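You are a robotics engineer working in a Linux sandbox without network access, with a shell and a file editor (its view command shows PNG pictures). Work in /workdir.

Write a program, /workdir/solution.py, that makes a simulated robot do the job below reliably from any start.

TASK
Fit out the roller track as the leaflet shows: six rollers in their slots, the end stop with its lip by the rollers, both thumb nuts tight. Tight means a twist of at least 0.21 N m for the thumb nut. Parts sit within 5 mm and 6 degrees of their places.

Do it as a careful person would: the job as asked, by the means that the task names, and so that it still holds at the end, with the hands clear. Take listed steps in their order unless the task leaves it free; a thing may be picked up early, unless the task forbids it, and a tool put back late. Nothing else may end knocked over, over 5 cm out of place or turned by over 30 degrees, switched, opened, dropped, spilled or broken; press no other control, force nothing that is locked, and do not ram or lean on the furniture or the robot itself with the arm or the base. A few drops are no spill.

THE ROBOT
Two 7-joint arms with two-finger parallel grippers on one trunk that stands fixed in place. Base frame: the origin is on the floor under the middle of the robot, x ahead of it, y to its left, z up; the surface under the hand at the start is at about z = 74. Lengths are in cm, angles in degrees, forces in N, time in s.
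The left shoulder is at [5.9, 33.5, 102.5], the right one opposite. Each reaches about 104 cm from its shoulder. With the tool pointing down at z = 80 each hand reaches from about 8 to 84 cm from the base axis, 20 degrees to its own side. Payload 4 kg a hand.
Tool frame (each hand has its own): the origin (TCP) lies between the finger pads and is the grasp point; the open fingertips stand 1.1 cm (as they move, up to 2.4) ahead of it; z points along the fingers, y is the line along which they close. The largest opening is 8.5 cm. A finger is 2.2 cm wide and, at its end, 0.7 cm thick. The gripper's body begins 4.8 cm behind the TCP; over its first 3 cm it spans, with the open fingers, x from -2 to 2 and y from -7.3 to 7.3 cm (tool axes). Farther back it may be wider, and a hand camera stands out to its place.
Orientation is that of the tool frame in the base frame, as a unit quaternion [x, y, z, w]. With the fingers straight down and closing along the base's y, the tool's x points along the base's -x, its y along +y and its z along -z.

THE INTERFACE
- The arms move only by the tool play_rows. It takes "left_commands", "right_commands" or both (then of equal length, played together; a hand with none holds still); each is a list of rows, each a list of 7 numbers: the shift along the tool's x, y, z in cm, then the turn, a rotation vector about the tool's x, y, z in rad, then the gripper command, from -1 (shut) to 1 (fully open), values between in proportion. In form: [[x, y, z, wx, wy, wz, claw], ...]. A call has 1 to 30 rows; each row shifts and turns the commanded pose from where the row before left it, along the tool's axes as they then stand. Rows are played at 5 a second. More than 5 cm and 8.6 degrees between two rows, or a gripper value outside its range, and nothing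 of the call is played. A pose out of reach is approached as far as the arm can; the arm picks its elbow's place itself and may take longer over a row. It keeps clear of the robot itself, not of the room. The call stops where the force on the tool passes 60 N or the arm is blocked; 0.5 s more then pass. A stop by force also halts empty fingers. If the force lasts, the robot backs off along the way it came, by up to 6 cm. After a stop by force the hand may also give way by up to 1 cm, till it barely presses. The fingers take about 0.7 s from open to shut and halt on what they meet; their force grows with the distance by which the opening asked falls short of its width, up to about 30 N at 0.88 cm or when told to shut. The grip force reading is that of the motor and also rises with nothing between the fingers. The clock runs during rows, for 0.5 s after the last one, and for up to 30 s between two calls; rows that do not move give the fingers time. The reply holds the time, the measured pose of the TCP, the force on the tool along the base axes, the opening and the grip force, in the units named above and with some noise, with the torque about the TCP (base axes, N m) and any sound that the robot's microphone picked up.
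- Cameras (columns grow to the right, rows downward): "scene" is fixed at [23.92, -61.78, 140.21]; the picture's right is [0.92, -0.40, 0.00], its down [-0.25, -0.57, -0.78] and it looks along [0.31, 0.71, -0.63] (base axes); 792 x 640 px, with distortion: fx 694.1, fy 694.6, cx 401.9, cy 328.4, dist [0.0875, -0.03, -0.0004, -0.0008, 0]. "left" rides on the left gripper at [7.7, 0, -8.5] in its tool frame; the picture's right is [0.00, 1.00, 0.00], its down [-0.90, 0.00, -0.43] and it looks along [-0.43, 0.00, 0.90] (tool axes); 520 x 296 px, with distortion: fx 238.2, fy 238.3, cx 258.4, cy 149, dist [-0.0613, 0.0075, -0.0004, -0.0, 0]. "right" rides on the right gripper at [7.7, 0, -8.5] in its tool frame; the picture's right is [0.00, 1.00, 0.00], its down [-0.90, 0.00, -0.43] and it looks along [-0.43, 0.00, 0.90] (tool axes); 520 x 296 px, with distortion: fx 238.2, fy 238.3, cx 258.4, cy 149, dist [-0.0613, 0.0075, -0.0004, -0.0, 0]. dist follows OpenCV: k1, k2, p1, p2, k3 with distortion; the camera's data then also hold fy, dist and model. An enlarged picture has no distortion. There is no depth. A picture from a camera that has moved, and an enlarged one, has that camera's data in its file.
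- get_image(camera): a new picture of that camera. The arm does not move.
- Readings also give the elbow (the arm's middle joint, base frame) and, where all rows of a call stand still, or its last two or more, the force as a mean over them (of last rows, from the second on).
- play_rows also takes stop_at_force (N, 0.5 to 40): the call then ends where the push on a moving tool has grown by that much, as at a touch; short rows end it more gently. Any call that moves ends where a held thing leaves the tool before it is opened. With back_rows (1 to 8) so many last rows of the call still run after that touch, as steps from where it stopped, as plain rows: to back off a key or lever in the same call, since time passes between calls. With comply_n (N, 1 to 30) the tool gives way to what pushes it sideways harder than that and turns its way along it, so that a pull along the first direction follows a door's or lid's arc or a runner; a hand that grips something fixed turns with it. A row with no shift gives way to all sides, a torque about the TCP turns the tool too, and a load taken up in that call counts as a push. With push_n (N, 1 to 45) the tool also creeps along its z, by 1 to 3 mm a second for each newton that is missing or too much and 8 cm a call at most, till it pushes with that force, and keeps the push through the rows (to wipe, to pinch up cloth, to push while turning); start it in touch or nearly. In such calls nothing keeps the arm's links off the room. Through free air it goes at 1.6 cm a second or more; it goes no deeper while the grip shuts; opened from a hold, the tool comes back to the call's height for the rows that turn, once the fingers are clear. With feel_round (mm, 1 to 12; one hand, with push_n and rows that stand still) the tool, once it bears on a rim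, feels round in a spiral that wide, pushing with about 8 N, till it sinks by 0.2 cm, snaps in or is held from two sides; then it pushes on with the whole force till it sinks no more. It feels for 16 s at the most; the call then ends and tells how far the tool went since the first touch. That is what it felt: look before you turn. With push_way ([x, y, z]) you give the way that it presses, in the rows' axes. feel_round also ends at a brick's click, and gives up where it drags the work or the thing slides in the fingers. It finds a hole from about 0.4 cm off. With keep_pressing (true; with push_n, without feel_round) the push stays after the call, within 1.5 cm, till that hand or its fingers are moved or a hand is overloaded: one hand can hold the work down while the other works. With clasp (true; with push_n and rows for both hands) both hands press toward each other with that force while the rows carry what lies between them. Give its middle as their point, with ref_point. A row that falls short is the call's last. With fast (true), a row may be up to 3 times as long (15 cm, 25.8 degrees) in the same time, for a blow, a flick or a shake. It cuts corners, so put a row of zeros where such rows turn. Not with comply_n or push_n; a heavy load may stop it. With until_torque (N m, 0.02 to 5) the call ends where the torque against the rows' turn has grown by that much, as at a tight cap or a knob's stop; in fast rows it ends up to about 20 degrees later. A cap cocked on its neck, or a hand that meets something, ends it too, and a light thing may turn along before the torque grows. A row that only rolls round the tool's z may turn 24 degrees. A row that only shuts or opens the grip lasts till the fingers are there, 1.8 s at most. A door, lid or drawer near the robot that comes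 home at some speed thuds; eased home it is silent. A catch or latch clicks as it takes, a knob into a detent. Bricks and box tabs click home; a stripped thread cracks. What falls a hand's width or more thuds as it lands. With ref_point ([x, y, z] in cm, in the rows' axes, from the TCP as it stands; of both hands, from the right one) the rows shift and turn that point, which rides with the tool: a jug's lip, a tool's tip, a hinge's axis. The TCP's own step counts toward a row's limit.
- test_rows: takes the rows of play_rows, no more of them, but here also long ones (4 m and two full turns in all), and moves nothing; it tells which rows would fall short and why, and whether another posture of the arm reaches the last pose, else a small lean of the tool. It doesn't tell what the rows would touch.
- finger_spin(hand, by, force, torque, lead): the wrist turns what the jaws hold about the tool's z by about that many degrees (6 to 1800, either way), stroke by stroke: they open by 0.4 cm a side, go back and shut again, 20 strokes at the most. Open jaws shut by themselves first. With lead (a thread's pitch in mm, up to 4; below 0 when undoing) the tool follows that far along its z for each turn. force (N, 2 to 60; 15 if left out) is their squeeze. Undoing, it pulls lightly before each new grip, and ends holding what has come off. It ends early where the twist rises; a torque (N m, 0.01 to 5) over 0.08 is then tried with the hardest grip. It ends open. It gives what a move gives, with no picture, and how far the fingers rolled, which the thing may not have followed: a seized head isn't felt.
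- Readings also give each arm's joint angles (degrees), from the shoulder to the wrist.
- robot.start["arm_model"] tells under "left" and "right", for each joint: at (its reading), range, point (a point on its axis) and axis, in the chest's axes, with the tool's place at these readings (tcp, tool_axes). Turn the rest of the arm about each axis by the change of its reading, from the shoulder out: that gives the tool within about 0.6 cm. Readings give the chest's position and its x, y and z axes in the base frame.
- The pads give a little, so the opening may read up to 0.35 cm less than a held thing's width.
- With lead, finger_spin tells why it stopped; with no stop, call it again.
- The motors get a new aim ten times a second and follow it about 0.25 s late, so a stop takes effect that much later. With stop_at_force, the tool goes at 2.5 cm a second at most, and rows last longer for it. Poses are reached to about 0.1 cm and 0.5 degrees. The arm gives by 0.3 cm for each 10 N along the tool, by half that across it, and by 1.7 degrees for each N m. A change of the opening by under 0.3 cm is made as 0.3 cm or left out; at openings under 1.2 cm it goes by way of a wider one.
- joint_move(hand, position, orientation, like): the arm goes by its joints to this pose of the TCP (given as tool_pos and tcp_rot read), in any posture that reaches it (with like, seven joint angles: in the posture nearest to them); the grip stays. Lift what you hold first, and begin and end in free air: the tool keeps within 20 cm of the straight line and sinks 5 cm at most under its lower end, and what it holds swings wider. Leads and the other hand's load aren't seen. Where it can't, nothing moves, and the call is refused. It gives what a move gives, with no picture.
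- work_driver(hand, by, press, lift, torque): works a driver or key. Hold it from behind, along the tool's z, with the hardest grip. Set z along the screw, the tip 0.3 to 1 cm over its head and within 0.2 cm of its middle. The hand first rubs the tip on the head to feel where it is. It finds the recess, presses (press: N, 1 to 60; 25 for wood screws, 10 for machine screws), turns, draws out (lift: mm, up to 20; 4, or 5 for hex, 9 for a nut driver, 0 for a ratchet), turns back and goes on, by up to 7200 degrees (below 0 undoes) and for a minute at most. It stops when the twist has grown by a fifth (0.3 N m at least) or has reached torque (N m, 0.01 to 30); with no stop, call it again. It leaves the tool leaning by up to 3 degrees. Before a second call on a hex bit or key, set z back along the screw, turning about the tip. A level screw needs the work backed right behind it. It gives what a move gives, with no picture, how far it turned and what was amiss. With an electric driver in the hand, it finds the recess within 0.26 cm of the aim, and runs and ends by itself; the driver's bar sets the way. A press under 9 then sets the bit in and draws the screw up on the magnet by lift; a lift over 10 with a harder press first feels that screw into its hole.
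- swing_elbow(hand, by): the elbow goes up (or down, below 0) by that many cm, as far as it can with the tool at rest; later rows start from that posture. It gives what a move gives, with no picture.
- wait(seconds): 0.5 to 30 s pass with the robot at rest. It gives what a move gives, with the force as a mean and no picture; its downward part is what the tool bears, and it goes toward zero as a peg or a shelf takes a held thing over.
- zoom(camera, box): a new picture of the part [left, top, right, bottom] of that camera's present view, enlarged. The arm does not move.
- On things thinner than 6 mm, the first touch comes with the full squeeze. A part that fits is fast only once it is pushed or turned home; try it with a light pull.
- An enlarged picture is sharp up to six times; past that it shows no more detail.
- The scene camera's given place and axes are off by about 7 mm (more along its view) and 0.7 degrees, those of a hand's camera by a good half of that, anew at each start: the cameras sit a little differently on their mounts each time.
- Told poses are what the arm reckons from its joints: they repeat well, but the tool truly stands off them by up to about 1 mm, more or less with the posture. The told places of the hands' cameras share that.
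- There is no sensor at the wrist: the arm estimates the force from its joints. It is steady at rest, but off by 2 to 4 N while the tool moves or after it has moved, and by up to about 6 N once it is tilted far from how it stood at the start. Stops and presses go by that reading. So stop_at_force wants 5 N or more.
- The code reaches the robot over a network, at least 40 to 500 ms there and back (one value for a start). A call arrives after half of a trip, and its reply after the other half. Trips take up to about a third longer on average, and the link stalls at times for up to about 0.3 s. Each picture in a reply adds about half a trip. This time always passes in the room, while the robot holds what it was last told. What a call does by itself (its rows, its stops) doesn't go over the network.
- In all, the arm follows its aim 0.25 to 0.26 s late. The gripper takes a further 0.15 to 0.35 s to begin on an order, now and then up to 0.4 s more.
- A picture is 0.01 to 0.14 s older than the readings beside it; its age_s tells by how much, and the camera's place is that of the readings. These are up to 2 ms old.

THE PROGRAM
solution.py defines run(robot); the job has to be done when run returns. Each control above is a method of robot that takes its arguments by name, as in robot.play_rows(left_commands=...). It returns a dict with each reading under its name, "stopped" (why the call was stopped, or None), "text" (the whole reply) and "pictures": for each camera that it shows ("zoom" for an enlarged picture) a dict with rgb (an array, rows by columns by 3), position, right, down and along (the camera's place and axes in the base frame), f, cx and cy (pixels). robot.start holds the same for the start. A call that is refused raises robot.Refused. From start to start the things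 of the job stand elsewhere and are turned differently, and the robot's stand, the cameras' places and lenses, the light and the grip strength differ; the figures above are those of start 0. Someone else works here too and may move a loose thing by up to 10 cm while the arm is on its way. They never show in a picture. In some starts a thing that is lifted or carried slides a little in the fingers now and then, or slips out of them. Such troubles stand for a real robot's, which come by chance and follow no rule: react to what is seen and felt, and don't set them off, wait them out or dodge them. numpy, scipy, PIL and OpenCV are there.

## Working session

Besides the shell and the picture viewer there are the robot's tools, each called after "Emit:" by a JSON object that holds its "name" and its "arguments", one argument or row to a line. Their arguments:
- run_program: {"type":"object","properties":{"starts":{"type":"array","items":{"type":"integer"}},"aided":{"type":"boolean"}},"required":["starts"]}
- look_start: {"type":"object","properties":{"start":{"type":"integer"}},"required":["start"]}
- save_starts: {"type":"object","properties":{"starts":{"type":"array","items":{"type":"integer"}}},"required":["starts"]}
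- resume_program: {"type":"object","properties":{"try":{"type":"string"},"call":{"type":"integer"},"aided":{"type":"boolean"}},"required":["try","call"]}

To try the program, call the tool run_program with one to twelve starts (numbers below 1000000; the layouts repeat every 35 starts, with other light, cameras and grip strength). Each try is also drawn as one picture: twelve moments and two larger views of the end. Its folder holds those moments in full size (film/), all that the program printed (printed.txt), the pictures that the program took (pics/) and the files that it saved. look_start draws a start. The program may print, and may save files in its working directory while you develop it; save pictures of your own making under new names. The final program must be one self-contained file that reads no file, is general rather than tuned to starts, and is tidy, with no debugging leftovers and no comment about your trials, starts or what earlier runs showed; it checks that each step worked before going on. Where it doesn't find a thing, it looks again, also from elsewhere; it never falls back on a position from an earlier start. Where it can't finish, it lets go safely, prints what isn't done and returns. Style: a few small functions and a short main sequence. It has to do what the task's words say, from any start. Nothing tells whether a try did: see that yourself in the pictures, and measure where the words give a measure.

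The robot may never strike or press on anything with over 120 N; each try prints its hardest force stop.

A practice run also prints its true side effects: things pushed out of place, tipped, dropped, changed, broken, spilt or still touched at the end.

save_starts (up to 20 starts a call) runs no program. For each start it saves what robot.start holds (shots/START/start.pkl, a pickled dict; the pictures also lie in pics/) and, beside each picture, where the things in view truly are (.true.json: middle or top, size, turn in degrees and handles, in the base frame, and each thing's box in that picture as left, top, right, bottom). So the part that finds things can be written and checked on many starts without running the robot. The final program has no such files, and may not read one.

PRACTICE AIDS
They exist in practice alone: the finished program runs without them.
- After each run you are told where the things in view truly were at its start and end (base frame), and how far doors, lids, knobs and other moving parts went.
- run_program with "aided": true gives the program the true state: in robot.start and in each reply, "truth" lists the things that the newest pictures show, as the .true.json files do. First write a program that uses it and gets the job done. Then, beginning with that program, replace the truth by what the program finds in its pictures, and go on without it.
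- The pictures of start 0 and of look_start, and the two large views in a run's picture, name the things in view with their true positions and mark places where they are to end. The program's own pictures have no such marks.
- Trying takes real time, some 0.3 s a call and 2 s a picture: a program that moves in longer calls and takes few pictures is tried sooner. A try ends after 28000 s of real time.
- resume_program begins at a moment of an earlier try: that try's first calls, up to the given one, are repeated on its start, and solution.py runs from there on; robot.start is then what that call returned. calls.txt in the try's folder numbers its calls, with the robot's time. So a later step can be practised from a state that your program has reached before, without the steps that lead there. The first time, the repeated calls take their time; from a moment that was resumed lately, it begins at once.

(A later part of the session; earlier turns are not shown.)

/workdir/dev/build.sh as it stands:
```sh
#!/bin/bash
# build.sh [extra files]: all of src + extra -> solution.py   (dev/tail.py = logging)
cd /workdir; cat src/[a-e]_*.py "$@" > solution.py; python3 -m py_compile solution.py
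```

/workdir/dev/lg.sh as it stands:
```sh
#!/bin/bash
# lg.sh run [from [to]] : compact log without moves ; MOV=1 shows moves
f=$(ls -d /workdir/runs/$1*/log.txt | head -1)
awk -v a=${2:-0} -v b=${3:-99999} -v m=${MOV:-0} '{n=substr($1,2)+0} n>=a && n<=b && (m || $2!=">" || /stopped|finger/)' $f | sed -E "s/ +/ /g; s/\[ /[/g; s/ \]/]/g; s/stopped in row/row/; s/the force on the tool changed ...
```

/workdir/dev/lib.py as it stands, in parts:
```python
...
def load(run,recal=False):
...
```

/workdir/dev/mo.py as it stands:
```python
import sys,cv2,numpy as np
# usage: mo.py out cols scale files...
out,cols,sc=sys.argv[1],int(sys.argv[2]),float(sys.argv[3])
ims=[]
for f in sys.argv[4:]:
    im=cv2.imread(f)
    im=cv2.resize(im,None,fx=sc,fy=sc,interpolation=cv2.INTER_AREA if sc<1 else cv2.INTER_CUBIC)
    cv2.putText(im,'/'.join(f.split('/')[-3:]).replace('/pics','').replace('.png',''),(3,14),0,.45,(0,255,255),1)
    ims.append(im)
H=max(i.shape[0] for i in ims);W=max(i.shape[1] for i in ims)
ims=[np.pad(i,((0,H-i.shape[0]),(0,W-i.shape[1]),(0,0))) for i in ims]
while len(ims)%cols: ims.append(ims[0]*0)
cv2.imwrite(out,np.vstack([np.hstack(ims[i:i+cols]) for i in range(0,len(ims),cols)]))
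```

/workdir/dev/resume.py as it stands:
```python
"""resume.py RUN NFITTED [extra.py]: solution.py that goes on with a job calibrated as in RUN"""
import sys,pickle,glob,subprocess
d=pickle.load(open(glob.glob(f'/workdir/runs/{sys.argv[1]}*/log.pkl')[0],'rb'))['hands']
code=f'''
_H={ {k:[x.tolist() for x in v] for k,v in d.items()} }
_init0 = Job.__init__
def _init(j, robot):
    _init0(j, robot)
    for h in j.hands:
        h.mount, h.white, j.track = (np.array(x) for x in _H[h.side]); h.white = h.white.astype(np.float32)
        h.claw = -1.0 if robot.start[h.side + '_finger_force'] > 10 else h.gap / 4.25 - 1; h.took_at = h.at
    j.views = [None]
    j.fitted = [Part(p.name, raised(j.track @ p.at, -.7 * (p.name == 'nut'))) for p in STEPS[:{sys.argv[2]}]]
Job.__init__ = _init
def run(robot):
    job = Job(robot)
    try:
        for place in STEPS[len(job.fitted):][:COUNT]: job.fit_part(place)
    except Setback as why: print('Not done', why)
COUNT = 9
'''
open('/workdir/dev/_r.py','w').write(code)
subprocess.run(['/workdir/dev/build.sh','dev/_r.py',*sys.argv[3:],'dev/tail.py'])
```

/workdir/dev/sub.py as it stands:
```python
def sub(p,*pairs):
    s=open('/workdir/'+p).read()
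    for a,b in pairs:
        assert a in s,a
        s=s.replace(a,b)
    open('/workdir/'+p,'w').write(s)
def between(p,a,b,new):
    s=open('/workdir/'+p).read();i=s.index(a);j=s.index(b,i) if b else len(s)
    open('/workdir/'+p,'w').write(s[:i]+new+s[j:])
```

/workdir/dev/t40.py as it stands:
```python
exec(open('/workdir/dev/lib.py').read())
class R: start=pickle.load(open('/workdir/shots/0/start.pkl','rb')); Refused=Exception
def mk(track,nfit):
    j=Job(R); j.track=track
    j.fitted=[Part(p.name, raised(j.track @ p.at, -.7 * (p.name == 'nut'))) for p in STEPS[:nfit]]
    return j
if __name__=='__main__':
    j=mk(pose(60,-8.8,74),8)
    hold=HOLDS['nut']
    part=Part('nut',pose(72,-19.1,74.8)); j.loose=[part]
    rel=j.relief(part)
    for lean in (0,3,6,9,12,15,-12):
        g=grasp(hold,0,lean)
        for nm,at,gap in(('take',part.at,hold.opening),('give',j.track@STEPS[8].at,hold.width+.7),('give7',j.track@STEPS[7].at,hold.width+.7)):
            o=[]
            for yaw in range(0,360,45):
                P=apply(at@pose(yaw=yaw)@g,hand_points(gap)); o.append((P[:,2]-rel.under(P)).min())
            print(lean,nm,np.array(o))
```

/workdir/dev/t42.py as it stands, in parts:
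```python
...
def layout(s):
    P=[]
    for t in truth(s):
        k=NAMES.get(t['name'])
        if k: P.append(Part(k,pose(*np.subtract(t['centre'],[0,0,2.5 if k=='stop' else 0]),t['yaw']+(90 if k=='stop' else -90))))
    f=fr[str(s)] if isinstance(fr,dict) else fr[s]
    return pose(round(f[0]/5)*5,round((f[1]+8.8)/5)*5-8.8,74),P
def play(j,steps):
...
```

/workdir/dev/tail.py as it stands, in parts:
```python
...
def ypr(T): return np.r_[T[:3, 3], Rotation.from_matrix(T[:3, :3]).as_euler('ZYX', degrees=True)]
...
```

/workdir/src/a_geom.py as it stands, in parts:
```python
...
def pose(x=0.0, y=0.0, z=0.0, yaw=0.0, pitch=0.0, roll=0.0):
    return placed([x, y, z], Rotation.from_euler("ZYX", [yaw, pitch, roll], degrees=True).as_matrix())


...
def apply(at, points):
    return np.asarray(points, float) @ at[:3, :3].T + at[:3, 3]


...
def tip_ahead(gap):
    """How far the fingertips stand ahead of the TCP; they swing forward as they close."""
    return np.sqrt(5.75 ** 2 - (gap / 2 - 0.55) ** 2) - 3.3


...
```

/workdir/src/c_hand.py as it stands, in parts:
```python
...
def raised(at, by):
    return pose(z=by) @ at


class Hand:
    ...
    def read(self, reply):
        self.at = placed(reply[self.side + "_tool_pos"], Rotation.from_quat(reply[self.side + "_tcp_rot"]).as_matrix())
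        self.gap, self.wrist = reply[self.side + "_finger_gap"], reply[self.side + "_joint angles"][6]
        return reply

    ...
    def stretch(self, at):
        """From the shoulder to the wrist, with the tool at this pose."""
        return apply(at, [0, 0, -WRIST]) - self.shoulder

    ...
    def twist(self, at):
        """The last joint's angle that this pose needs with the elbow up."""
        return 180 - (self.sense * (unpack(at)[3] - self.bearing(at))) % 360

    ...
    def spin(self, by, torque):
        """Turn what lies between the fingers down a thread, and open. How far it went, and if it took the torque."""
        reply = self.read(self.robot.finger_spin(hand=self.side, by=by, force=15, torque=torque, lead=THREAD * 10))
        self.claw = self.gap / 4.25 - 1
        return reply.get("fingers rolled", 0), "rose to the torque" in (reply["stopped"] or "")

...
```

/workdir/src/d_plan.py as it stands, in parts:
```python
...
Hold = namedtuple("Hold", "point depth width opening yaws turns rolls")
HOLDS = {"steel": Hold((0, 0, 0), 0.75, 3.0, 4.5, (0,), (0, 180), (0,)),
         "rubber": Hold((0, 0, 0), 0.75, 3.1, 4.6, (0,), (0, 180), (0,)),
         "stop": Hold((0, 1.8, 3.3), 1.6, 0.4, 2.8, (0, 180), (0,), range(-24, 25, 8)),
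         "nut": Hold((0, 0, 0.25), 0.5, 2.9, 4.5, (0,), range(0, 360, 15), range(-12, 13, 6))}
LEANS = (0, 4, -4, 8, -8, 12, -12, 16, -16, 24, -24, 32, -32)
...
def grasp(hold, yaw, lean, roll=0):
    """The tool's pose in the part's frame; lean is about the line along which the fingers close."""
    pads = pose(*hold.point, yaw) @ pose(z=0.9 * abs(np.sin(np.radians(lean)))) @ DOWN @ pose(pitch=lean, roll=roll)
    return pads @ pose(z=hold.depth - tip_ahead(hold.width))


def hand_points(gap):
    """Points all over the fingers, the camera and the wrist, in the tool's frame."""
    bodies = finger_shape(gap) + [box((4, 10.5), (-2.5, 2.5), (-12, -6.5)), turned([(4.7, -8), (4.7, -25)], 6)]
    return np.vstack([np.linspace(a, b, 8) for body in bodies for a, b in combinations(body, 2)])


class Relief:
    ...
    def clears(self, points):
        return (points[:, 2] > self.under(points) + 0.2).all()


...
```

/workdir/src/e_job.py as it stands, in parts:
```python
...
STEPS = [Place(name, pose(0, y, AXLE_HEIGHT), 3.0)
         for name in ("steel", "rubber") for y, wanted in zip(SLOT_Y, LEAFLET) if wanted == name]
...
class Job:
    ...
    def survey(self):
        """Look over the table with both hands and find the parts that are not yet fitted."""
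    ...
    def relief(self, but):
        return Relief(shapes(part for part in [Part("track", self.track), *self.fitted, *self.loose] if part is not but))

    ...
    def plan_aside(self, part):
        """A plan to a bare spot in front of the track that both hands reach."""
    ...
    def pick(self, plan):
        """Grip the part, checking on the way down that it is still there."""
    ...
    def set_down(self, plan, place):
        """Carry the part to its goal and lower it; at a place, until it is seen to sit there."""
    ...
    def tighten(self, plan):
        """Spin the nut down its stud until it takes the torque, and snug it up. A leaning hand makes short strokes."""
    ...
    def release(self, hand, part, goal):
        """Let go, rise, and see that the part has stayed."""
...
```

```bash
cd /workdir && cat > dev/t43.py <<'EOF'
exec(open('/workdir/dev/t42.py').read().split("if __name__=='__main__':\n  for")[0])
for s in (23,13,11):
    T,P=layout(s);print(s,T[:3,3])
    for p in P: print(p.name,ypr(p.at)[:4])
T,P=layout(23);j=mk(T,0);j.loose=P;print(play(j,STEPS[:5]))
part=[p for p in j.loose if p.name=='rubber'][0];rel=j.relief(part);hold=HOLDS['rubber']
for h in j.hands:
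  for lean in LEANS:
    o=[]
    for turn in (0,180):
        at=part.at@grasp(hold,turn,lean);P=apply(at,hand_points(hold.opening))
        o.append((round(norm(h.stretch(raised(at,3))),1),round(h.twist(at)),rel.clears(P)))
        at=T@STEPS[5].at@grasp(hold,turn,lean);P=apply(at,hand_points(hold.width+.7))
        o.append((round(norm(h.stretch(raised(at,3))),1),round(h.twist(at)),rel.clears(P)))
    print(h.side,lean,*[f'{a} {b} {c} |' for a,b,c in o])
EOF
python3 dev/t43.py
```

```text
23 [ 65.  -13.8  74. ]
steel [ 61.2 -25.4  76.3   9. ]
steel [54.  41.4 76.3  8. ]
steel [ 62.2 -31.5  76.3   9. ]
rubber [54.8 35.3 76.3  8. ]
steel [55.7 29.1 76.3  8. ]
rubber [ 60.2 -19.2  76.3   9. ]
stop [ 75.4  24.9  74.  121. ]
nut [  80.8    5.4   74.8 -178. ]
nut [ 78.7 -25.1  74.8 -97. ]
13 [ 65.  -18.8  74. ]
steel [ 56.7 -34.1  76.3  -7. ]
steel [65.  37.4 76.3 38. ]
steel [ 56.  -40.2  76.3  -7. ]
rubber [68.9 32.5 76.3 38. ]
steel [72.7 27.6 76.3 38. ]
rubber [ 57.5 -27.9  76.3  -7. ]
stop [80.5  7.3 74.  88. ]
nut [ 79.8 -15.3  74.8 -11. ]
nut [66.6 -4.1 74.8 70. ]
11 [ 65.  -13.8  74. ]
steel [ 56.7 -27.7  76.3  -9. ]
steel [67.2 43.1 76.3 26. ]
steel [ 55.7 -33.8  76.3  -9. ]
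rubber [69.8 37.5 76.3 26. ]
steel [72.5 31.9 76.3 26. ]
rubber [ 57.7 -21.6  76.3  -9. ]
stop [80.2 10.3 74.  81. ]
nut [ 82.1  -9.3  74.8 142. ]
nut [ 69.9 -20.4  74.8 106. ]
['stel0/0', 'stel0/0', 'ster4/4', 'ster0/0', 'rubl0/0']
left 0 76.3 127 False | 72.5 146 True | 76.3 -53 False | 72.5 -34 True |
left 4 77.7 128 False | 74.4 147 True | 75.0 -55 False | 70.7 -35 True |
left -4 75.0 125 False | 70.7 145 True | 77.7 -52 False | 74.4 -33 True |
left 8 79.1 130 False | 76.3 148 True | 73.7 -56 False | 68.9 -37 True |
left -8 73.7 124 False | 68.9 143 True | 79.1 -50 False | 76.3 -32 True |
left 12 80.5 131 False | 78.1 148 True | 72.4 -57 False | 67.0 -38 True |
left -12 72.4 123 False | 67.0 142 True | 80.5 -49 False | 78.1 -32 True |
left 16 81.9 132 False | 79.9 149 True | 71.2 -59 False | 65.3 -39 True |
left -16 71.2 121 False | 65.3 141 True | 81.9 -48 False | 79.9 -31 True |
left 24 84.6 134 False | 83.4 151 True | 68.9 -62 False | 61.8 -41 True |
left -24 68.9 118 False | 61.8 139 True | 84.6 -46 False | 83.4 -29 True |
left 32 87.3 136 False | 86.7 152 True | 67.0 -65 False | 58.6 -44 True |
left -32 67.0 115 False | 58.6 136 True | 87.3 -44 False | 86.7 -28 True |
right 0 56.9 174 False | 65.7 156 True | 56.9 -6 False | 65.7 -24 True |
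right 4 59.1 174 False | 67.8 157 True | 54.7 -6 False | 63.7 -25 True |
right -4 54.7 174 False | 63.7 155 True | 59.1 -6 False | 67.8 -23 True |
right 8 61.3 175 False | 69.8 157 True | 52.4 -6 False | 61.6 -26 True |
right -8 52.4 174 False | 61.6 154 True | 61.3 -5 False | 69.8 -23 True |
right 12 63.5 175 False | 71.8 158 True | 50.2 -7 False | 59.6 -27 True |
right -12 50.2 173 False | 59.6 153 True | 63.5 -5 False | 71.8 -22 True |
right 16 65.6 175 False | 73.7 159 True | 47.9 -7 False | 57.6 -28 True |
right -16 47.9 173 False | 57.6 152 True | 65.6 -5 False | 73.7 -21 True |
right 24 69.7 175 False | 77.5 160 True | 43.5 -8 False | 53.6 -30 True |
right -24 43.5 172 False | 53.6 150 True | 69.7 -5 False | 77.5 -20 True |
right 32 73.5 176 False | 81.1 161 True | 39.3 -8 False | 49.9 -32 True |
right -32 39.3 172 False | 49.9 148 True | 73.5 -4 False | 81.1 -19 True |
```

```bash
cd /workdir && python3 -c "
import json;print(json.load(open('dev/frames.json'))['23'])"; ls shots/23/pics; python3 dev/mo.py dev/a.png 2 1.3 shots/23/pics/000_scene.png shots/23/pics/000_right.png
```

```text
[64.0, -13.5, -1.5000000000000002]
000_left.json
000_left.png
000_left.true.json
000_right.json
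000_right.png
000_right.true.json
000_scene.json
000_scene.png
000_scene.true.json
```

View /workdir/dev/a.png

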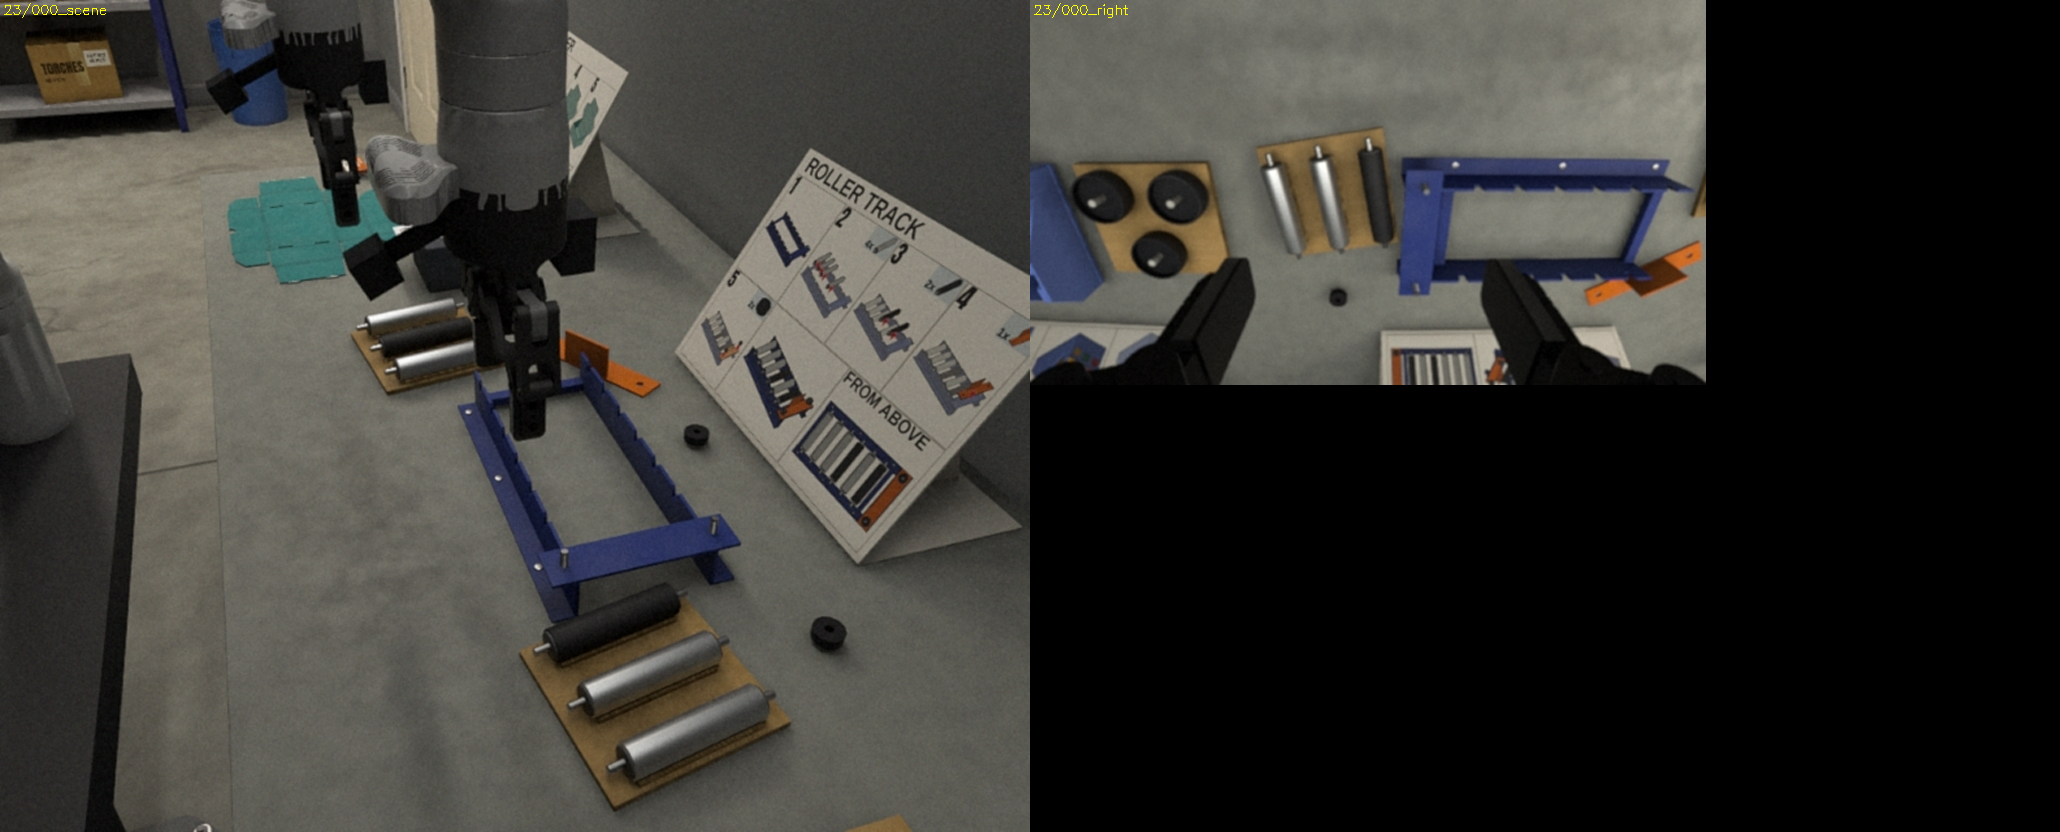

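```bash
cd /workdir && N=0 python3 dev/st.py 015 | tail -12; cat > dev/t44.py <<'EOF'
exec(open('/workdir/dev/t42.py').read().split("if __name__=='__main__':\n  for")[0])
T,P=layout(23);j=mk(T,0);j.loose=P;play(j,STEPS[:5])
part=[p for p in j.loose if p.name=='rubber'][0];hold=HOLDS['rubber']
for gap in (4.6,4.2,3.9):
  for roll in (0,-6,-12,-16,-20,-24,12):
    o=[]
    for dy in np.arange(-.6,.7,.1):
        at=pose(y=dy)@part.at@grasp(hold,180,0,roll)@pose(z=-abs(np.sin(np.radians(roll)))*1.0)
        o.append('o' if j.relief(part).clears(apply(at,hand_points(gap))) else 'x')
    print(gap,roll,''.join(o))
EOF
python3 dev/t44.py
```

```text
gripping nut 41 mean [-0.03 -0.02 -0.07] sd [0.05 0.04 0.06] max [0.14 0.1  0.22]
gripping rubber 26 mean [-0.04 -0.01 -0.07] sd [0.05 0.06 0.05] max [0.12 0.16 0.17]
gripping steel 48 mean [-0.06 -0.01 -0.11] sd [0.05 0.05 0.04] max [0.16 0.14 0.21]
gripping stop 12 mean [ 0.03  0.   -0.12] sd [0.06 0.07 0.09] max [0.13 0.21 0.35]
held nut 120 mean [-0.07 -0.03 -0.08] sd [0.07 0.06 0.08] max [0.25 0.22 0.28]
held rubber 72 mean [-0.05 -0.01 -0.  ] sd [0.08 0.05 0.06] max [0.25 0.15 0.18]
held steel 144 mean [-0.02 -0.01 -0.03] sd [0.06 0.04 0.05] max [0.22 0.12 0.2 ]
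held stop 36 mean [ 0.02  0.01 -0.08] sd [0.05 0.04 0.08] max [0.15 0.09 0.31]
released nut 40 mean [-0.05 -0.01 -0.12] sd [0.05 0.05 0.09] max [0.19 0.21 0.38]
released rubber 23 mean [ 0.02 -0.03  0.03] sd [0.13 0.06 0.19] max [0.36 0.13 0.59]
released steel 48 mean [ 0.02 -0.   -0.03] sd [0.11 0.05 0.12] max [0.29 0.15 0.27]
released stop 12 mean [ 0.01  0.02 -0.14] sd [0.04 0.05 0.09] max [0.11 0.1  0.32]
4.6 0 xxxxxxxxxxxxx
4.6 -6 xxxxxxxxxxxxx
4.6 -12 xxxxxxxxxxxxx
4.6 -16 xxxxxxxxxxxxx
4.6 -20 xxxxxxxxxxxxx
4.6 -24 xxxxxxxxxxxxx
4.6 12 oooooxxxxxxxx
4.2 0 xxxxxxxxxxxxx
4.2 -6 xxxxxxxxxxxxx
4.2 -12 xxxxxxxxxxxxx
4.2 -16 xxxxxxxxxxxxx
4.2 -20 xxxxxxxxxxxxx
4.2 -24 xxxxxxxxxxxxx
4.2 12 oooooooxxxxxx
3.9 0 xxxxxxxxxxxxx
3.9 -6 xxxxxxxxxxxxx
3.9 -12 xxxxxxxxxxxxx
3.9 -16 xxxxxxxxxxxxx
3.9 -20 xxxxxxxxxxxxx
3.9 -24 xxxxxxxxxxxxx
3.9 12 oooooooooxxxx
```

```bash
cd /workdir && python3 - <<'EOF'
exec(open('dev/sub.py').read())
sub('src/d_plan.py',
('''{"steel": Hold((0, 0, 0), 0.75, 3.0, 4.5, (0,), (0, 180), (0,)),
         "rubber": Hold((0, 0, 0), 0.75, 3.1, 4.6, (0,), (0, 180), (0,)),''','''{"steel": Hold((0, 0, 0), 0.75, 3.0, 4.1, (0,), (0, 180), range(-18, 19, 6)),
         "rubber": Hold((0, 0, 0), 0.75, 3.1, 4.2, (0,), (0, 180), range(-18, 19, 6)),'''),
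('''    return pads @ pose(z=hold.depth - tip_ahead(hold.width))''','''    return pads @ pose(z=hold.depth - tip_ahead(hold.width) - hold.width / 2 * abs(np.sin(np.radians(roll))))'''))
EOF
sed -i 's/(0,-6,-12,-16,-20,-24,12)/(0,6,12,18)/; s/@pose(z=-abs(np.sin(np.radians(roll)))\*1.0)//' dev/t44.py; python3 dev/t44.py; python3 dev/t42.py 23 7 11 13 20 21 31 14 28
```

```text
4.6 0 xxxxxxxxxxxxx
4.6 6 ooooxxxxxxxxx
4.6 12 ooooooxxxxxxx
4.6 18 oooooooxxxxxx
4.2 0 xxxxxxxxxxxxx
4.2 6 oooooxxxxxxxx
4.2 12 ooooooooxxxxx
4.2 18 oooooooooxxxx
3.9 0 xxxxxxxxxxxxx
3.9 6 oooooooxxxxxx
3.9 12 oooooooooxxxx
3.9 18 ooooooooooxxx
23 [ 65.  -13.8] stel0/0 stel0/0 ster4/4 ster0/0 rubl0/0 rubr13/12 STOl0/0 stor0/0 nutr6/0 nutl15/9 2s
7 [ 60.  -18.8] stel0/0 stel0/0 ster0/0 ster0/0 rubr0/0 rubl0/0 stor18/16 nutr0/0 nutr12/0 1s
11 [ 65.  -13.8] stel0/0 stel0/0 ster4/4 ster0/0 rubr0/0 rubl4/4 stor33/32 nutr0/0 nutr15/9 1s
13 [ 65.  -18.8] NUTr0/0 stel0/0 stel0/0 ster0/0 ster0/0 rubr0/0 rubl8/8 stor33/32 nutr0/0 nutr12/0 3s
20 [ 65.  -18.8] NUTr0/0 stel0/0 stel0/0 ster0/0 ster0/0 rubr0/0 rubl8/8 STOl16/16 stor0/0 nutr0/0 nutr15/9 3s
21 [ 60.  -18.8] NUTr0/0 stel0/0 stel0/0 ster0/0 ster0/0 rubr0/0 rubl0/0 stor24/24 nutr0/0 nutr0/0 3s
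31 [ 65.  -13.8] NUTr4/4 stel0/0 stel0/0 ster4/4 ster0/0 rubr0/0 rubl4/4 stor33/32 nutr0/0 nutr0/0 3s
14 [ 65.  -13.8] NUTr0/0 stel0/0 stel0/0 ster4/4 ster0/0 rubl0/0 rubr0/0 stol12/12 nutr0/0 nutr12/3 3s
28 [ 65.  -13.8] NUTr0/0 stel0/0 stel0/0 ster4/4 ster0/0 rubl0/0 rubr0/0 stol14/12 nutr0/0 NUTr24/24 nutr0/0 3s
```

```bash
cd /workdir && cat > dev/e4.py <<'EOF'

def run(robot):
    job = Job(robot); job.survey()
    def nut():
        robot.get_image(camera=hand.side)
        return [(t['centre'], t['yaw']) for t in LOG.truth if t['name'] == 'thumb nut' and t['centre'][2] > 79 and t['centre'][0] < 60]
    place = STEPS[8]; part = job.loose[0]
    plan = job.plan_aside(part); job.pick(plan); job.set_down(plan, None); job.release(plan.hand, part, plan.goal)
    keep = HOLDS['nut']; HOLDS['nut'] = keep._replace(rolls=(12, -12))
    plan = job.plan(part, [job.track @ place.at], (12, -12)); hand = plan.hand
    HOLDS['nut'] = keep
    job.pick(plan); job.set_down(plan, place); goal = job.tighten(plan); print('after leaning', nut()); job.release(hand, part, goal)
    plan = job.plan(part, [goal], (0,)); hand = plan.hand; job.pick(plan); print('regripped', nut())
    for tq in (.1, .15, .21, .25, .3, .4, .4):
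        print(tq, hand.spin(60, tq), nut())
EOF
python3 dev/resume.py 015_start77 8 dev/e4.py
```

```text
(no output)
```

Emit:
{"name": "resume_program", "arguments": {
  "try": "015_start77",
  "call": 185,
  "aided": true
}}

```text
start 77: the program ran to its end; ended at 879 s after 162 calls; force stops 0; side effects: track nut is still touched; picture: runs/017_start77/film.png
truly, at the start (base frame, cm): steel roller middle [49.2, -34.4, 76.3], turned 99.0 degrees; steel roller middle [64.6, 36.5, 76.3], turned 106.0 degrees; steel roller middle [50.1, -40.5, 76.3], turned 99.0 degrees; rubber roller middle [66.2, 30.5, 76.3], turned 106.0 degrees; steel roller middle [67.9, 24.5, 76.3], turned 106.0 degrees; rubber roller middle [48.3, -28.3, 76.3], turned 99.0 degrees; end stop middle [75.0, 7.8, 76.5], turned 9.0 degrees; thumb nut middle [71.7, -11.7, 74.8], turned 145.0 degrees; thumb nut middle [72.0, -19.1, 74.8], turned -172.0 degrees; roller board middle [66.2, 30.5, 74.6], turned -74.0 degrees; roller board middle [49.2, -34.4, 74.6], turned -81.0 degrees; tape hub middle [55.3, -50.6, 76.4], turned 90.0 degrees; hub board middle [60.0, -56.0, 74.6], turned -90.0 degrees; tape hub middle [64.7, -56.0, 76.4], turned 90.0 degrees; tape hub middle [55.3, -61.4, 76.4], turned 90.0 degrees; address label middle [54.5, 52.5, 81.5], turned -90.0 degrees
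truly, at the end (base frame, cm): steel roller middle [60.1, 3.0, 78.0], turned 90.0 degrees; steel roller middle [60.1, 8.0, 78.0], turned 90.0 degrees; steel roller middle [60.1, -7.0, 78.0], turned 90.0 degrees; rubber roller middle [60.1, -12.0, 78.0], turned 90.0 degrees; steel roller middle [60.2, 13.1, 78.0], turned 90.0 degrees; rubber roller middle [60.1, -2.0, 78.0], turned 90.0 degrees; end stop middle [60.0, -18.8, 81.5], turned -90.0 degrees; thumb nut middle [67.6, -18.8, 80.2], turned -35.0 degrees; thumb nut middle [52.4, -18.8, 80.9], turned -167.0 degrees; roller board middle [49.2, -34.4, 74.6], turned -81.0 degrees; address label middle [54.5, 52.5, 81.5], turned -90.0 degrees; teal mailer right inner wall middle [37.3, 59.2, 74.1], turned to 0.0 degrees (shut 90.0, open 0.0); label feeder middle [58.6, 52.5, 77.7], turned -90.0 degrees; tape hub middle [55.3, -50.6, 76.4], turned 90.0 degrees; teal mailer right wall top middle [37.3, 62.4, 74.1], turned to 0.0 degrees (shut 90.0, open 0.0); teal mailer right outer wall middle [37.3, 65.7, 74.1], turned to -0.0 degrees (shut 90.0, open 0.0)
truly, parts that move: teal mailer right inner wall turns from 90 (shut) to 0 (open) degrees: 0 at the start, 0 to 0 on the way, 0 at the end; teal mailer right wall top turns from 90 (shut) to 0 (open) degrees: 0 at the start, 0 to 0 on the way, 0 at the end; teal mailer right outer wall turns from 90 (shut) to 0 (open) degrees: -0 at the start, -0 to -0 on the way, -0 at the end
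Traceback (most recent call last):
  File "solution.py", line 981, in run
    _run(LOG)
    ~~~~^^^^^
  File "solution.py", line 905, in run
    job.pick(plan); job.set_down(plan, place); goal = job.tighten(plan); print('after leaning', nut()); job.release(hand, part, goal)
                                                      ~~~~~~~~~~~^^^^^^
  File "solution.py", line 946, in new
    try: r = old(*a, **k)
             ~~~^^^^^^^^^
  File "solution.py", line 816, in tighten
    raise Setback("the nut does not come tight")
<run_path>.Setback: the nut does not come tight
```

```bash
cd /workdir && MOV=1 W=230 dev/lg.sh 017 34 70
```

```text
[34] > play_r r 13 t=651.7 [45.41 -21.97 78.08 -165.05 1.17 -3.66] gap 2.96 F [1.6, 1.1, .3] Tz .1 q7 -10.2 
[35] sight nut slip [.04 0 .04 . . -.] goal [. .02 . -.] miss [-.01 .11 1.06 -.16] sh [.89 .89 .86 .21] ERR [-.03 -.02 -.04] .0 true [45.6, -21.9, 75.9] tilt 1
[36] > play_r r 2 t=653.2 [45.41 -21.77 77.96 -165.05 1.02 -4.26] gap 2.96 F [1.5, 1.0, .5] Tz .14 q7 -10.9 
[37] > play_r r 2 t=654.4 [45.37 -21.93 78.07 -165.05 1.17 -3.66] gap 2.96 F [1.2, 1.2, .2] Tz -.03 q7 -10.2 
[38] > play_r r 2 t=655.5 [45.37 -21.91 78.07 -165.05 1.17 -3.66] gap 2.96 F [1.1, 1.2, .3] Tz -.05 q7 -10.3 
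[39] > play_r r 2 t=656.6 [45.32 -21.77 77.96 -164.58 .54 -3.98] gap 2.96 F [1.3, 1.4, .4] Tz -.03 q7 -11.0 
[40] > play_r r 6 {saf: 7} t=658.5 [45.39 -21.82 76.96 -165.05 1.22 -4.] gap 2.96 F [.5, .8, 5.2] Tz .1 q7 -10.6 
[41] sight nut slip [.01 0 .02 . 0 .] goal [-.04 0 . -.] miss [-.05 -.06 -.05 .18] sh [.88 .88 .88 .32] ERR [-.07 -.07 -.05] .0 true [45.6, -21.7, 74.8] tilt 1
[42] > play_r r 2 t=660.8 [45.4 -21.82 76.97 -165.05 1.19 -3.77] gap 3.63 F [1.1, .1, .5] Tz .06 q7 -10.7 
[43] > play_r r 8 t=663.1 [45.43 -21.92 84.77 -165.05 1.2 -3.89] gap 3.63 F [1.4, .3, .1] Tz -.21 q7 -8.1 
[44] measure nut [45.6 -21.71 74.8 -164.97 . .] sh 1.00 [1. 1.] ERR [. -.01 -.] .0 true [45.6, -21.7, 74.8] tilt 0
[44] released nut off [-.06 -.1 -.1 . . .] ERR [-.03 -.02 -.1] .0 true [45.6, -21.7, 74.8] tilt 0
[45] > play_r r 2 t=664.9 [45.41 -21.92 84.74 -165.05 1.19 -3.77] gap 4.56 F [1.4, .3, .2] Tz -.19 q7 -8.0 
[46] > play_r r 12 t=668.0 [44.87 -21.67 85.23 -136.42 -.13 -17.03] gap 4.56 F [.4, -.5, .4] Tz .02 q7 -3.6 
[47] measure nut [45.58 -21.73 74.7 -164.97 . .] sh 1.00 [1. 1.] ERR [-.02 -.03 -.1] .0 true [45.6, -21.7, 74.8] tilt 0
[48] > play_r r 11 {saf: 10} t=671.9 [45.01 -21.73 78.82 -135.95 -.06 -17.02] gap 4.56 F [1.4, -.3, 1.6] Tz .09 q7 -9.6 
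[49] measure nut [45.57 -21.77 74.74 -164.97 . .] sh 1.00 [1. 1.] ERR [-.03 -.07 -.06] .0 true [45.6, -21.7, 74.8] tilt 0
[50] > play_r r 4 {saf: 10} t=673.8 [44.97 -21.79 77.24 -136.46 -.29 -16.95] gap 4.56 F [1.2, .4, .6] Tz .01 q7 -10.2 
[51] > play_r r 2 t=675.5 [44.98 -21.79 77.25 -136.46 -.14 -17.01] gap 3.04 F [1.1, .5, .7] Tz .02 q7 -10.2 
[51] gripping nut gap 3.04 ERR [-.02 -.03 -.02] .0 true [45.6, -21.7, 74.8] tilt 0
[52] > play_r r 13 t=678.9 [52.07 -18.87 88.51 -164.98 3.15 -11.63] gap 3.04 F [.9, 1.1, .7] Tz -.13 q7 -10.4 
[53] sight nut slip [.19 -.01 .07 . 0 .] goal [0 -.01 . -.02] miss [-.24 -.08 5.31 .05] sh [.6 .6 .69 .82] ERR [.14 0 .21] .0 true [52.5, -18.7, 86.0] tilt 11
[54] > play_r r 7 t=681.4 [51.82 -19.01 84.3 -164.98 3.15 -11.63] gap 3.04 F [1.7, .6, 1.3] Tz .01 q7 -11.7 
[55] sight nut slip [.17 -.01 .05 . 0 .] goal [-.02 . . -.01] miss [.05 .01 1.11 .05] sh [.57 .58 .59 .64] ERR [.07 -.05 .21] .0 true [52.3, -18.8, 81.8] tilt 11
[56] > play_r r 2 t=682.9 [51.92 -19.04 84.34 -164.98 3.15 -11.63] gap 3.04 F [1.9, .4, 1.1] Tz -.12 q7 -11.6 
[57] > play_r r 2 t=684.0 [51.86 -18.93 84.21 -164.98 3.15 -11.63] gap 3.04 F [2.2, .1, 1.1] Tz .01 q7 -11.8 
[58] > play_r r 2 t=685.1 [51.83 -19.01 84.33 -164.98 2.67 -11.46] gap 3.04 F [2.6, .5, 1.0] Tz -.01 q7 -12.1 
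[59] > play_r r 2 t=686.3 [51.9 -19. 84.3 -164.98 3.15 -11.63] gap 3.04 F [2.7, .9, .5] Tz -.06 q7 -11.7 
[60] > play_r r 6 {saf: 7} t=687.6 [51.9 -18.99 84.15 -164.98 3.15 -11.63] gap 3.04 F [2.6, .6, 1.7] Tz -.24 q7 -11.7 {'stopped': "row 3 (right hand): F was asked; the commanded pose now lies on the row's line, as far along as the
[61] > play_r r 2 {'push_n': 7, 'feel_round': 5} t=690.6 [51.97 -18.89 83.49 -164.86 2.58 -11.58] gap 2.92 F [2.0, 1.2, 1.4] Tz .06 q7 -12.5 {'stopped': 'row 2 (right hand): it sank and bears again, or is held from two sides; the 
[62] sight nut slip [.21 . .03 0 0 -.] goal [-.01 -.02 . -.01] miss [-.14 -.06 .32 -.14] sh [.48 .48 .5 .63] ERR [.15 .04 .32] .0 true [52.4, -18.8, 80.9] tilt 0
[63] > finger r 0 {'by': 90, 'force': 15, 'torque': .25, 'lead': 1.25} t=710.3 [51.47 -19.11 84.3 111.98 3.34 -11.68] gap .0 F [1.3, .6, -.2] Tz -.03 q7 -70.4 {'stopped': 'the grip shut on nothing', 'fingers rolled': 62.0, 'stroke
[64] > play_r r 18 t=714.6 [51.8 -18.95 84.28 -120.07 2.38 -11.48] gap .0 F [-6.7, -1.3, 15.4] Tz .03 q7 21.7 
[65] > finger r 0 {'by': 90, 'force': 15, 'torque': .25, 'lead': 1.25} t=716.8 [51.65 -18.97 84.29 -120.07 2.38 -11.48] gap .0 F [1.2, .9, 1.1] Tz .14 q7 21.6 {'stopped': 'the jaws are shut, and hold nothing'}
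[66] > play_r r 2 t=717.9 [51.73 -18.93 84.26 -119.97 2.12 -11.23] gap .0 F [-6.9, -1.8, 16.9] Tz .07 q7 21.5 
[67] > finger r 0 {'by': 90, 'force': 15, 'torque': .25, 'lead': 1.25} t=720.1 [51.56 -19.04 84.24 -120.07 2.39 -10.81] gap .0 F [.7, 1.1, .4] Tz .06 q7 22.2 {'stopped': 'the jaws are shut, and hold nothing'}
[68] > play_r r 2 t=721.2 [51.66 -18.98 84.28 -119.65 2.16 -11.49] gap .0 F [-9.7, -1.9, 18.5] Tz .1 q7 21.7 
[69] > finger r 0 {'by': 90, 'force': 15, 'torque': .25, 'lead': 1.25} t=723.5 [51.53 -19.02 84.27 -119.55 2.22 -11.33] gap .0 F [.9, 2.1, .7] Tz .19 q7 21.9 {'stopped': 'the jaws are shut, and hold nothing'}
[70] > play_r r 2 t=724.6 [51.66 -18.98 84.26 -120.07 2.15 -11.08] gap .0 F [-9.8, -1.5, 17.3] Tz .11 q7 21.6 
```

```bash
cd /workdir && grep -E '^\[(60|61|63)\]' runs/017_start77/log.txt | sed -E 's/ +/ /g'; grep -h -A2 feel_round runs/01[45]*/log.txt | grep -E 'feel_round|finger' | sed -E 's/ +/ /g' | cut -c1-200 | head -20; grep finger runs/015_start85/log.txt | sed -E 's/ +/ /g' | cut -c1-260 | awk 'NR<5 || NR>22' | head -14
```

```text
[60] > play_r r 6 {'stop_at_force': 7} t=687.6 [ 51.9 -18.99 84.15 -164.98 3.15 -11.63] gap 3.04 F [2.6, 0.6, 1.7] Tz -0.24 q7 -11.7 {'stopped': "stopped in row 3 (right hand): the force on the tool changed by as much as was asked; the commanded pose now lies on the row's line, as far along as the tool got", 'stopped in row 3 (right hand)': "the force on the tool changed by as much as was asked; the commanded pose now lies on the row's line, as far along as the tool got"}
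[61] > play_r r 2 {'push_n': 7, 'feel_round': 5} t=690.6 [ 51.97 -18.89 83.49 -164.86 2.58 -11.58] gap 2.92 F [2.0, 1.2, 1.4] Tz 0.06 q7 -12.5 {'stopped': 'stopped in row 2 (right hand): it sank and bears again, or is held from two sides; the commanded pose is now the measured one', 'the right tool went since the first touch': [0.06, 0.09, -0.67], 'stopped in row 2 (right hand)': 'it sank and bears again, or is held from two sides; the commanded pose is now the measured one'}
[63] > finger r 0 {'by': 90, 'force': 15, 'torque': 0.25, 'lead': 1.25} t=710.3 [ 51.47 -19.11 84.3 111.98 3.34 -11.68] gap 0.0 F [1.3, 0.6, -0.2] Tz -0.03 q7 -70.4 {'stopped': 'the grip shut on nothing', 'fingers rolled': 62.0, 'strokes': 2}
[179] > play_r r 2 {'push_n': 7, 'feel_round': 5} t=351.0 [ 67.34 -8.94 83.09 -150.7 5.46 -8.65] gap 2.92 F [0.9, 1.2, -0.3] Tz 0.04 q7 -4.0 {'stopped': 'stopped in row 2 (right hand): it sank and bea
[253] > play_r l 2 {'push_n': 7, 'feel_round': 5} t=696.4 [ 52.68 -8.85 83.14 150. 4.3 7.64] gap 2.99 F [-0.7, -1.9, -1.1] Tz -0.06 q7 -22.4 {'stopped': 'stopped in row 2 (left hand): it sank and bear
[184] > play_r l 2 {'push_n': 7, 'feel_round': 5} t=350.4 [ 67.29 -8.57 83.18 150.11 -4.63 -7.55] gap 2.92 F [-1.0, 1.5, 2.5] Tz 0.24 q7 -12.8 {'stopped': 'stopped in row 2 (left hand): it sank and be
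[206] > play_r r 2 {'push_n': 7, 'feel_round': 5} t=385.2 [ 67.66 1.15 82.97 -149.98 0.41 -1.08] gap 2.89 F [1.2, 1.1, 1.1] Tz 0.03 q7 1.4 {'stopped': 'stopped in row 2 (right hand): it sank and bears
[208] > finger r 0 {'by': 1800, 'force': 15, 'torque': 0.25, 'lead': 1.25} t=449.7 [67.67 1.18 82.8 39.77 0.71 -0.96] gap 4.4 F [1.2, -0.1, 0.3] Tz 0.0 q7 -162.4 {'fingers rolled': 890.0, 'strokes': 6
[173] > play_r r 2 {'push_n': 7, 'feel_round': 5} t=363.5 [ 67.57 -18.78 82.99 179.66 0.11 0.11] gap 2.96 F [0.5, 0.1, 1.1] Tz 0.22 q7 -3.5 {'stopped': 'stopped in row 2 (right hand): it sank and bear
[175] > finger r 0 {'by': 720, 'force': 15, 'torque': 0.25, 'lead': 1.25} t=424.1 [ 67.59 -18.77 82.83 179.08 -0.34 0.8 ] gap 4.45 F [-0.3, 1.4, 0.5] Tz -0.15 q7 -11.6 {'fingers rolled': 720.0, 'strok
[239] > play_r r 2 {'push_n': 7, 'feel_round': 5} t=651.9 [ 52.66 -8.66 83.11 -149.89 -4.45 7.71] gap 2.93 F [0.0, 0.1, 2.2] Tz 0.22 q7 -1.4 {'stopped': 'stopped in row 2 (right hand): it sank and bea
[241] > finger r 0 {'by': 90, 'force': 15, 'torque': 0.25, 'lead': 1.25} t=659.7 [ 52.69 -8.53 83.02 120.08 -4.47 7.87] gap 4.44 F [-1.6, -0.6, 0.5] Tz -0.04 q7 -78.1 {'fingers rolled': 90.0, 'strokes
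[176] > play_r r 2 {'push_n': 7, 'feel_round': 5} t=355.5 [ 72.48 -13.74 82.95 -149.98 -0.64 0.18] gap 2.88 F [0.0, 0.2, 0.3] Tz -0.05 q7 8.7 {'stopped': 'stopped in row 2 (right hand): it sank and be
[178] > finger r 0 {'by': 720, 'force': 15, 'torque': 0.25, 'lead': 1.25} t=416.7 [ 72.61 -13.67 82.66 -149.87 -0.78 0.26] gap 4.4 F [-0.5, -0.2, 1.0] Tz -0.09 q7 11.3 {'fingers rolled': 720.0, 'strok
[231] > play_r r 2 {'push_n': 7, 'feel_round': 5} t=614.2 [ 52.17 -13.94 83.31 -150.26 4.53 -7.69] gap 3.01 F [-0.6, 0.9, 1.2] Tz -0.01 q7 4.8 {'stopped': 'stopped in row 2 (right hand): it sank and b
[233] > finger r 0 {'by': 90, 'force': 15, 'torque': 0.25, 'lead': 1.25} t=622.5 [ 52.13 -13.85 83.32 119.57 4.4 -7.47] gap 4.48 F [-0.8, 2.4, 0.4] Tz 0.03 q7 -63.5 {'fingers rolled': 90.0, 'strokes':
[203] > play_r r 2 {'push_n': 7, 'feel_round': 5} t=381.6 [ 72.54 -18.75 82.75 179.77 -0.23 0. ] gap 2.89 F [0.6, 0.7, 1.5] Tz 0.18 q7 -15.2 {'stopped': 'stopped in row 2 (right hand): it sank and bea
[205] > finger r 0 {'by': 720, 'force': 15, 'torque': 0.25, 'lead': 1.25} t=441.6 [ 72.64 -18.73 82.45 179.43 -1.26 0.12] gap 4.39 F [-0.1, 1.1, 1.1] Tz 0.02 q7 -13.8 {'fingers rolled': 720.0, 'stroke
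[232] > play_r r 2 {'push_n': 7, 'feel_round': 5} t=623.4 [ 57.14 -18.89 83.15 -150. 4.42 -8.08] gap 2.92 F [0.8, 0.3, 2.3] Tz 0.03 q7 13.3 {'stopped': 'stopped in row 2 (right hand): it sank and bear
[234] > finger r 0 {'by': 90, 'force': 15, 'torque': 0.25, 'lead': 1.25} t=632.1 [ 57.19 -18.82 83.15 119.83 4.39 -7.98] gap 4.36 F [-0.6, 1.2, 2.0] Tz 0.08 q7 -56.4 {'fingers rolled': 90.0, 'strokes'
[182] > play_r l 2 {'push_n': 7, 'feel_round': 5} t=349.5 [ 64.89 -11.99 83.25 179.07 -0.25 -16.57] gap 0.4 F [-0.8, 0.1, 0.8] Tz 0.1 q7 -51.8 {'stopped': 'stopped in row 2 (left hand): it sank and be
[204] > play_r r 2 {'push_n': 7, 'feel_round': 5} t=386.9 [ 72.55 -13.83 82.99 -149.73 0.16 0.28] gap 2.96 F [0.8, 1.9, 0.9] Tz 0.24 q7 13.3 {'stopped': 'stopped in row 2 (right hand): it sank and bea
[206] > finger r 0 {'by': 720, 'force': 15, 'torque': 0.25, 'lead': 1.25} t=437.1 [ 72.68 -13.76 82.79 30.13 0.56 -0.32] gap 4.44 F [-0.3, 2.9, -1.9] Tz 0.24 q7 -157.8 {'fingers rolled': 720.0, 'strok
[217] > finger l 0 {'by': 90, 'force': 15, 'torque': 0.25, 'lead': 1.25} t=481.2 [67.48 -3.57 83.06 60.23 -4.86 -7.86] gap 4.41 F [-0.9, 2.1, 1.3] Tz -0.14 q7 92.5 {'fingers rolled': 90.0, 'strokes': 2}
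[219] > finger l 0 {'by': 90, 'force': 15, 'torque': 0.25, 'lead': 1.25} t=493.3 [ 67.42 -3.55 82.94 105.32 -4.81 -7.44] gap 4.61 F [-1.0, 1.7, 0.4] Tz -0.12 q7 46.2 {'fingers rolled': 90.0, 'strokes': 2}
[221] > finger l 0 {'by': 90, 'force': 15, 'torque': 0.25, 'lead': 1.25} t=504.8 [ 67.31 -3.48 82.99 105.25 -4.54 -7.65] gap 4.55 F [0.3, 0.7, 0.1] Tz -0.12 q7 42.7 {'fingers rolled': 90.0, 'strokes': 2}
[223] > finger l 0 {'by': 90, 'force': 15, 'torque': 0.25, 'lead': 1.25} t=515.7 [ 67.39 -3.59 82.85 105.25 -4.82 -7.44] gap 4.55 F [0.4, 0.9, -1.2] Tz -0.11 q7 41.1 {'fingers rolled': 90.0, 'strokes': 2}
[261] > finger l 0 {'by': 90, 'force': 15, 'torque': 0.25, 'lead': 1.25} t=728.7 [ 67.38 -3.53 82.54 105.41 -5.01 -7.72] gap 4.44 F [-1.9, 2.0, -0.3] Tz -0.05 q7 38.7 {'fingers rolled': 90.0, 'strokes': 2}
[263] > finger l 0 {'by': 90, 'force': 15, 'torque': 0.25, 'lead': 1.25} t=740.0 [ 67.42 -3.56 82.35 105.41 -4.71 -7.51] gap 4.44 F [-2.9, 1.0, -1.5] Tz 0.03 q7 38.8 {'fingers rolled': 90.0, 'strokes': 2}
[265] > finger l 0 {'by': 90, 'force': 15, 'torque': 0.25, 'lead': 1.25} t=755.9 [ 67.25 -3.61 82.58 171.26 -4.98 -7.9 ] gap 4.44 F [0.1, 2.1, 0.7] Tz -0.12 q7 -21.3 {'stopped': 'the twist at the wrist rose to the torque asked for', 'fingers rolled': 12.0, 'st
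[266] > finger l 0 {'by': 60, 'force': 15, 'torque': 0.4, 'lead': 1.25} t=768.4 [ 67.26 -3.59 82.61 159.18 -4.74 -8. ] gap 4.41 F [-0.2, 1.9, -0.8] Tz -0.14 q7 -10.5 {'stopped': 'the twist at the wrist rose to the torque asked for', 'fingers rolled': 1.0, 'str
```

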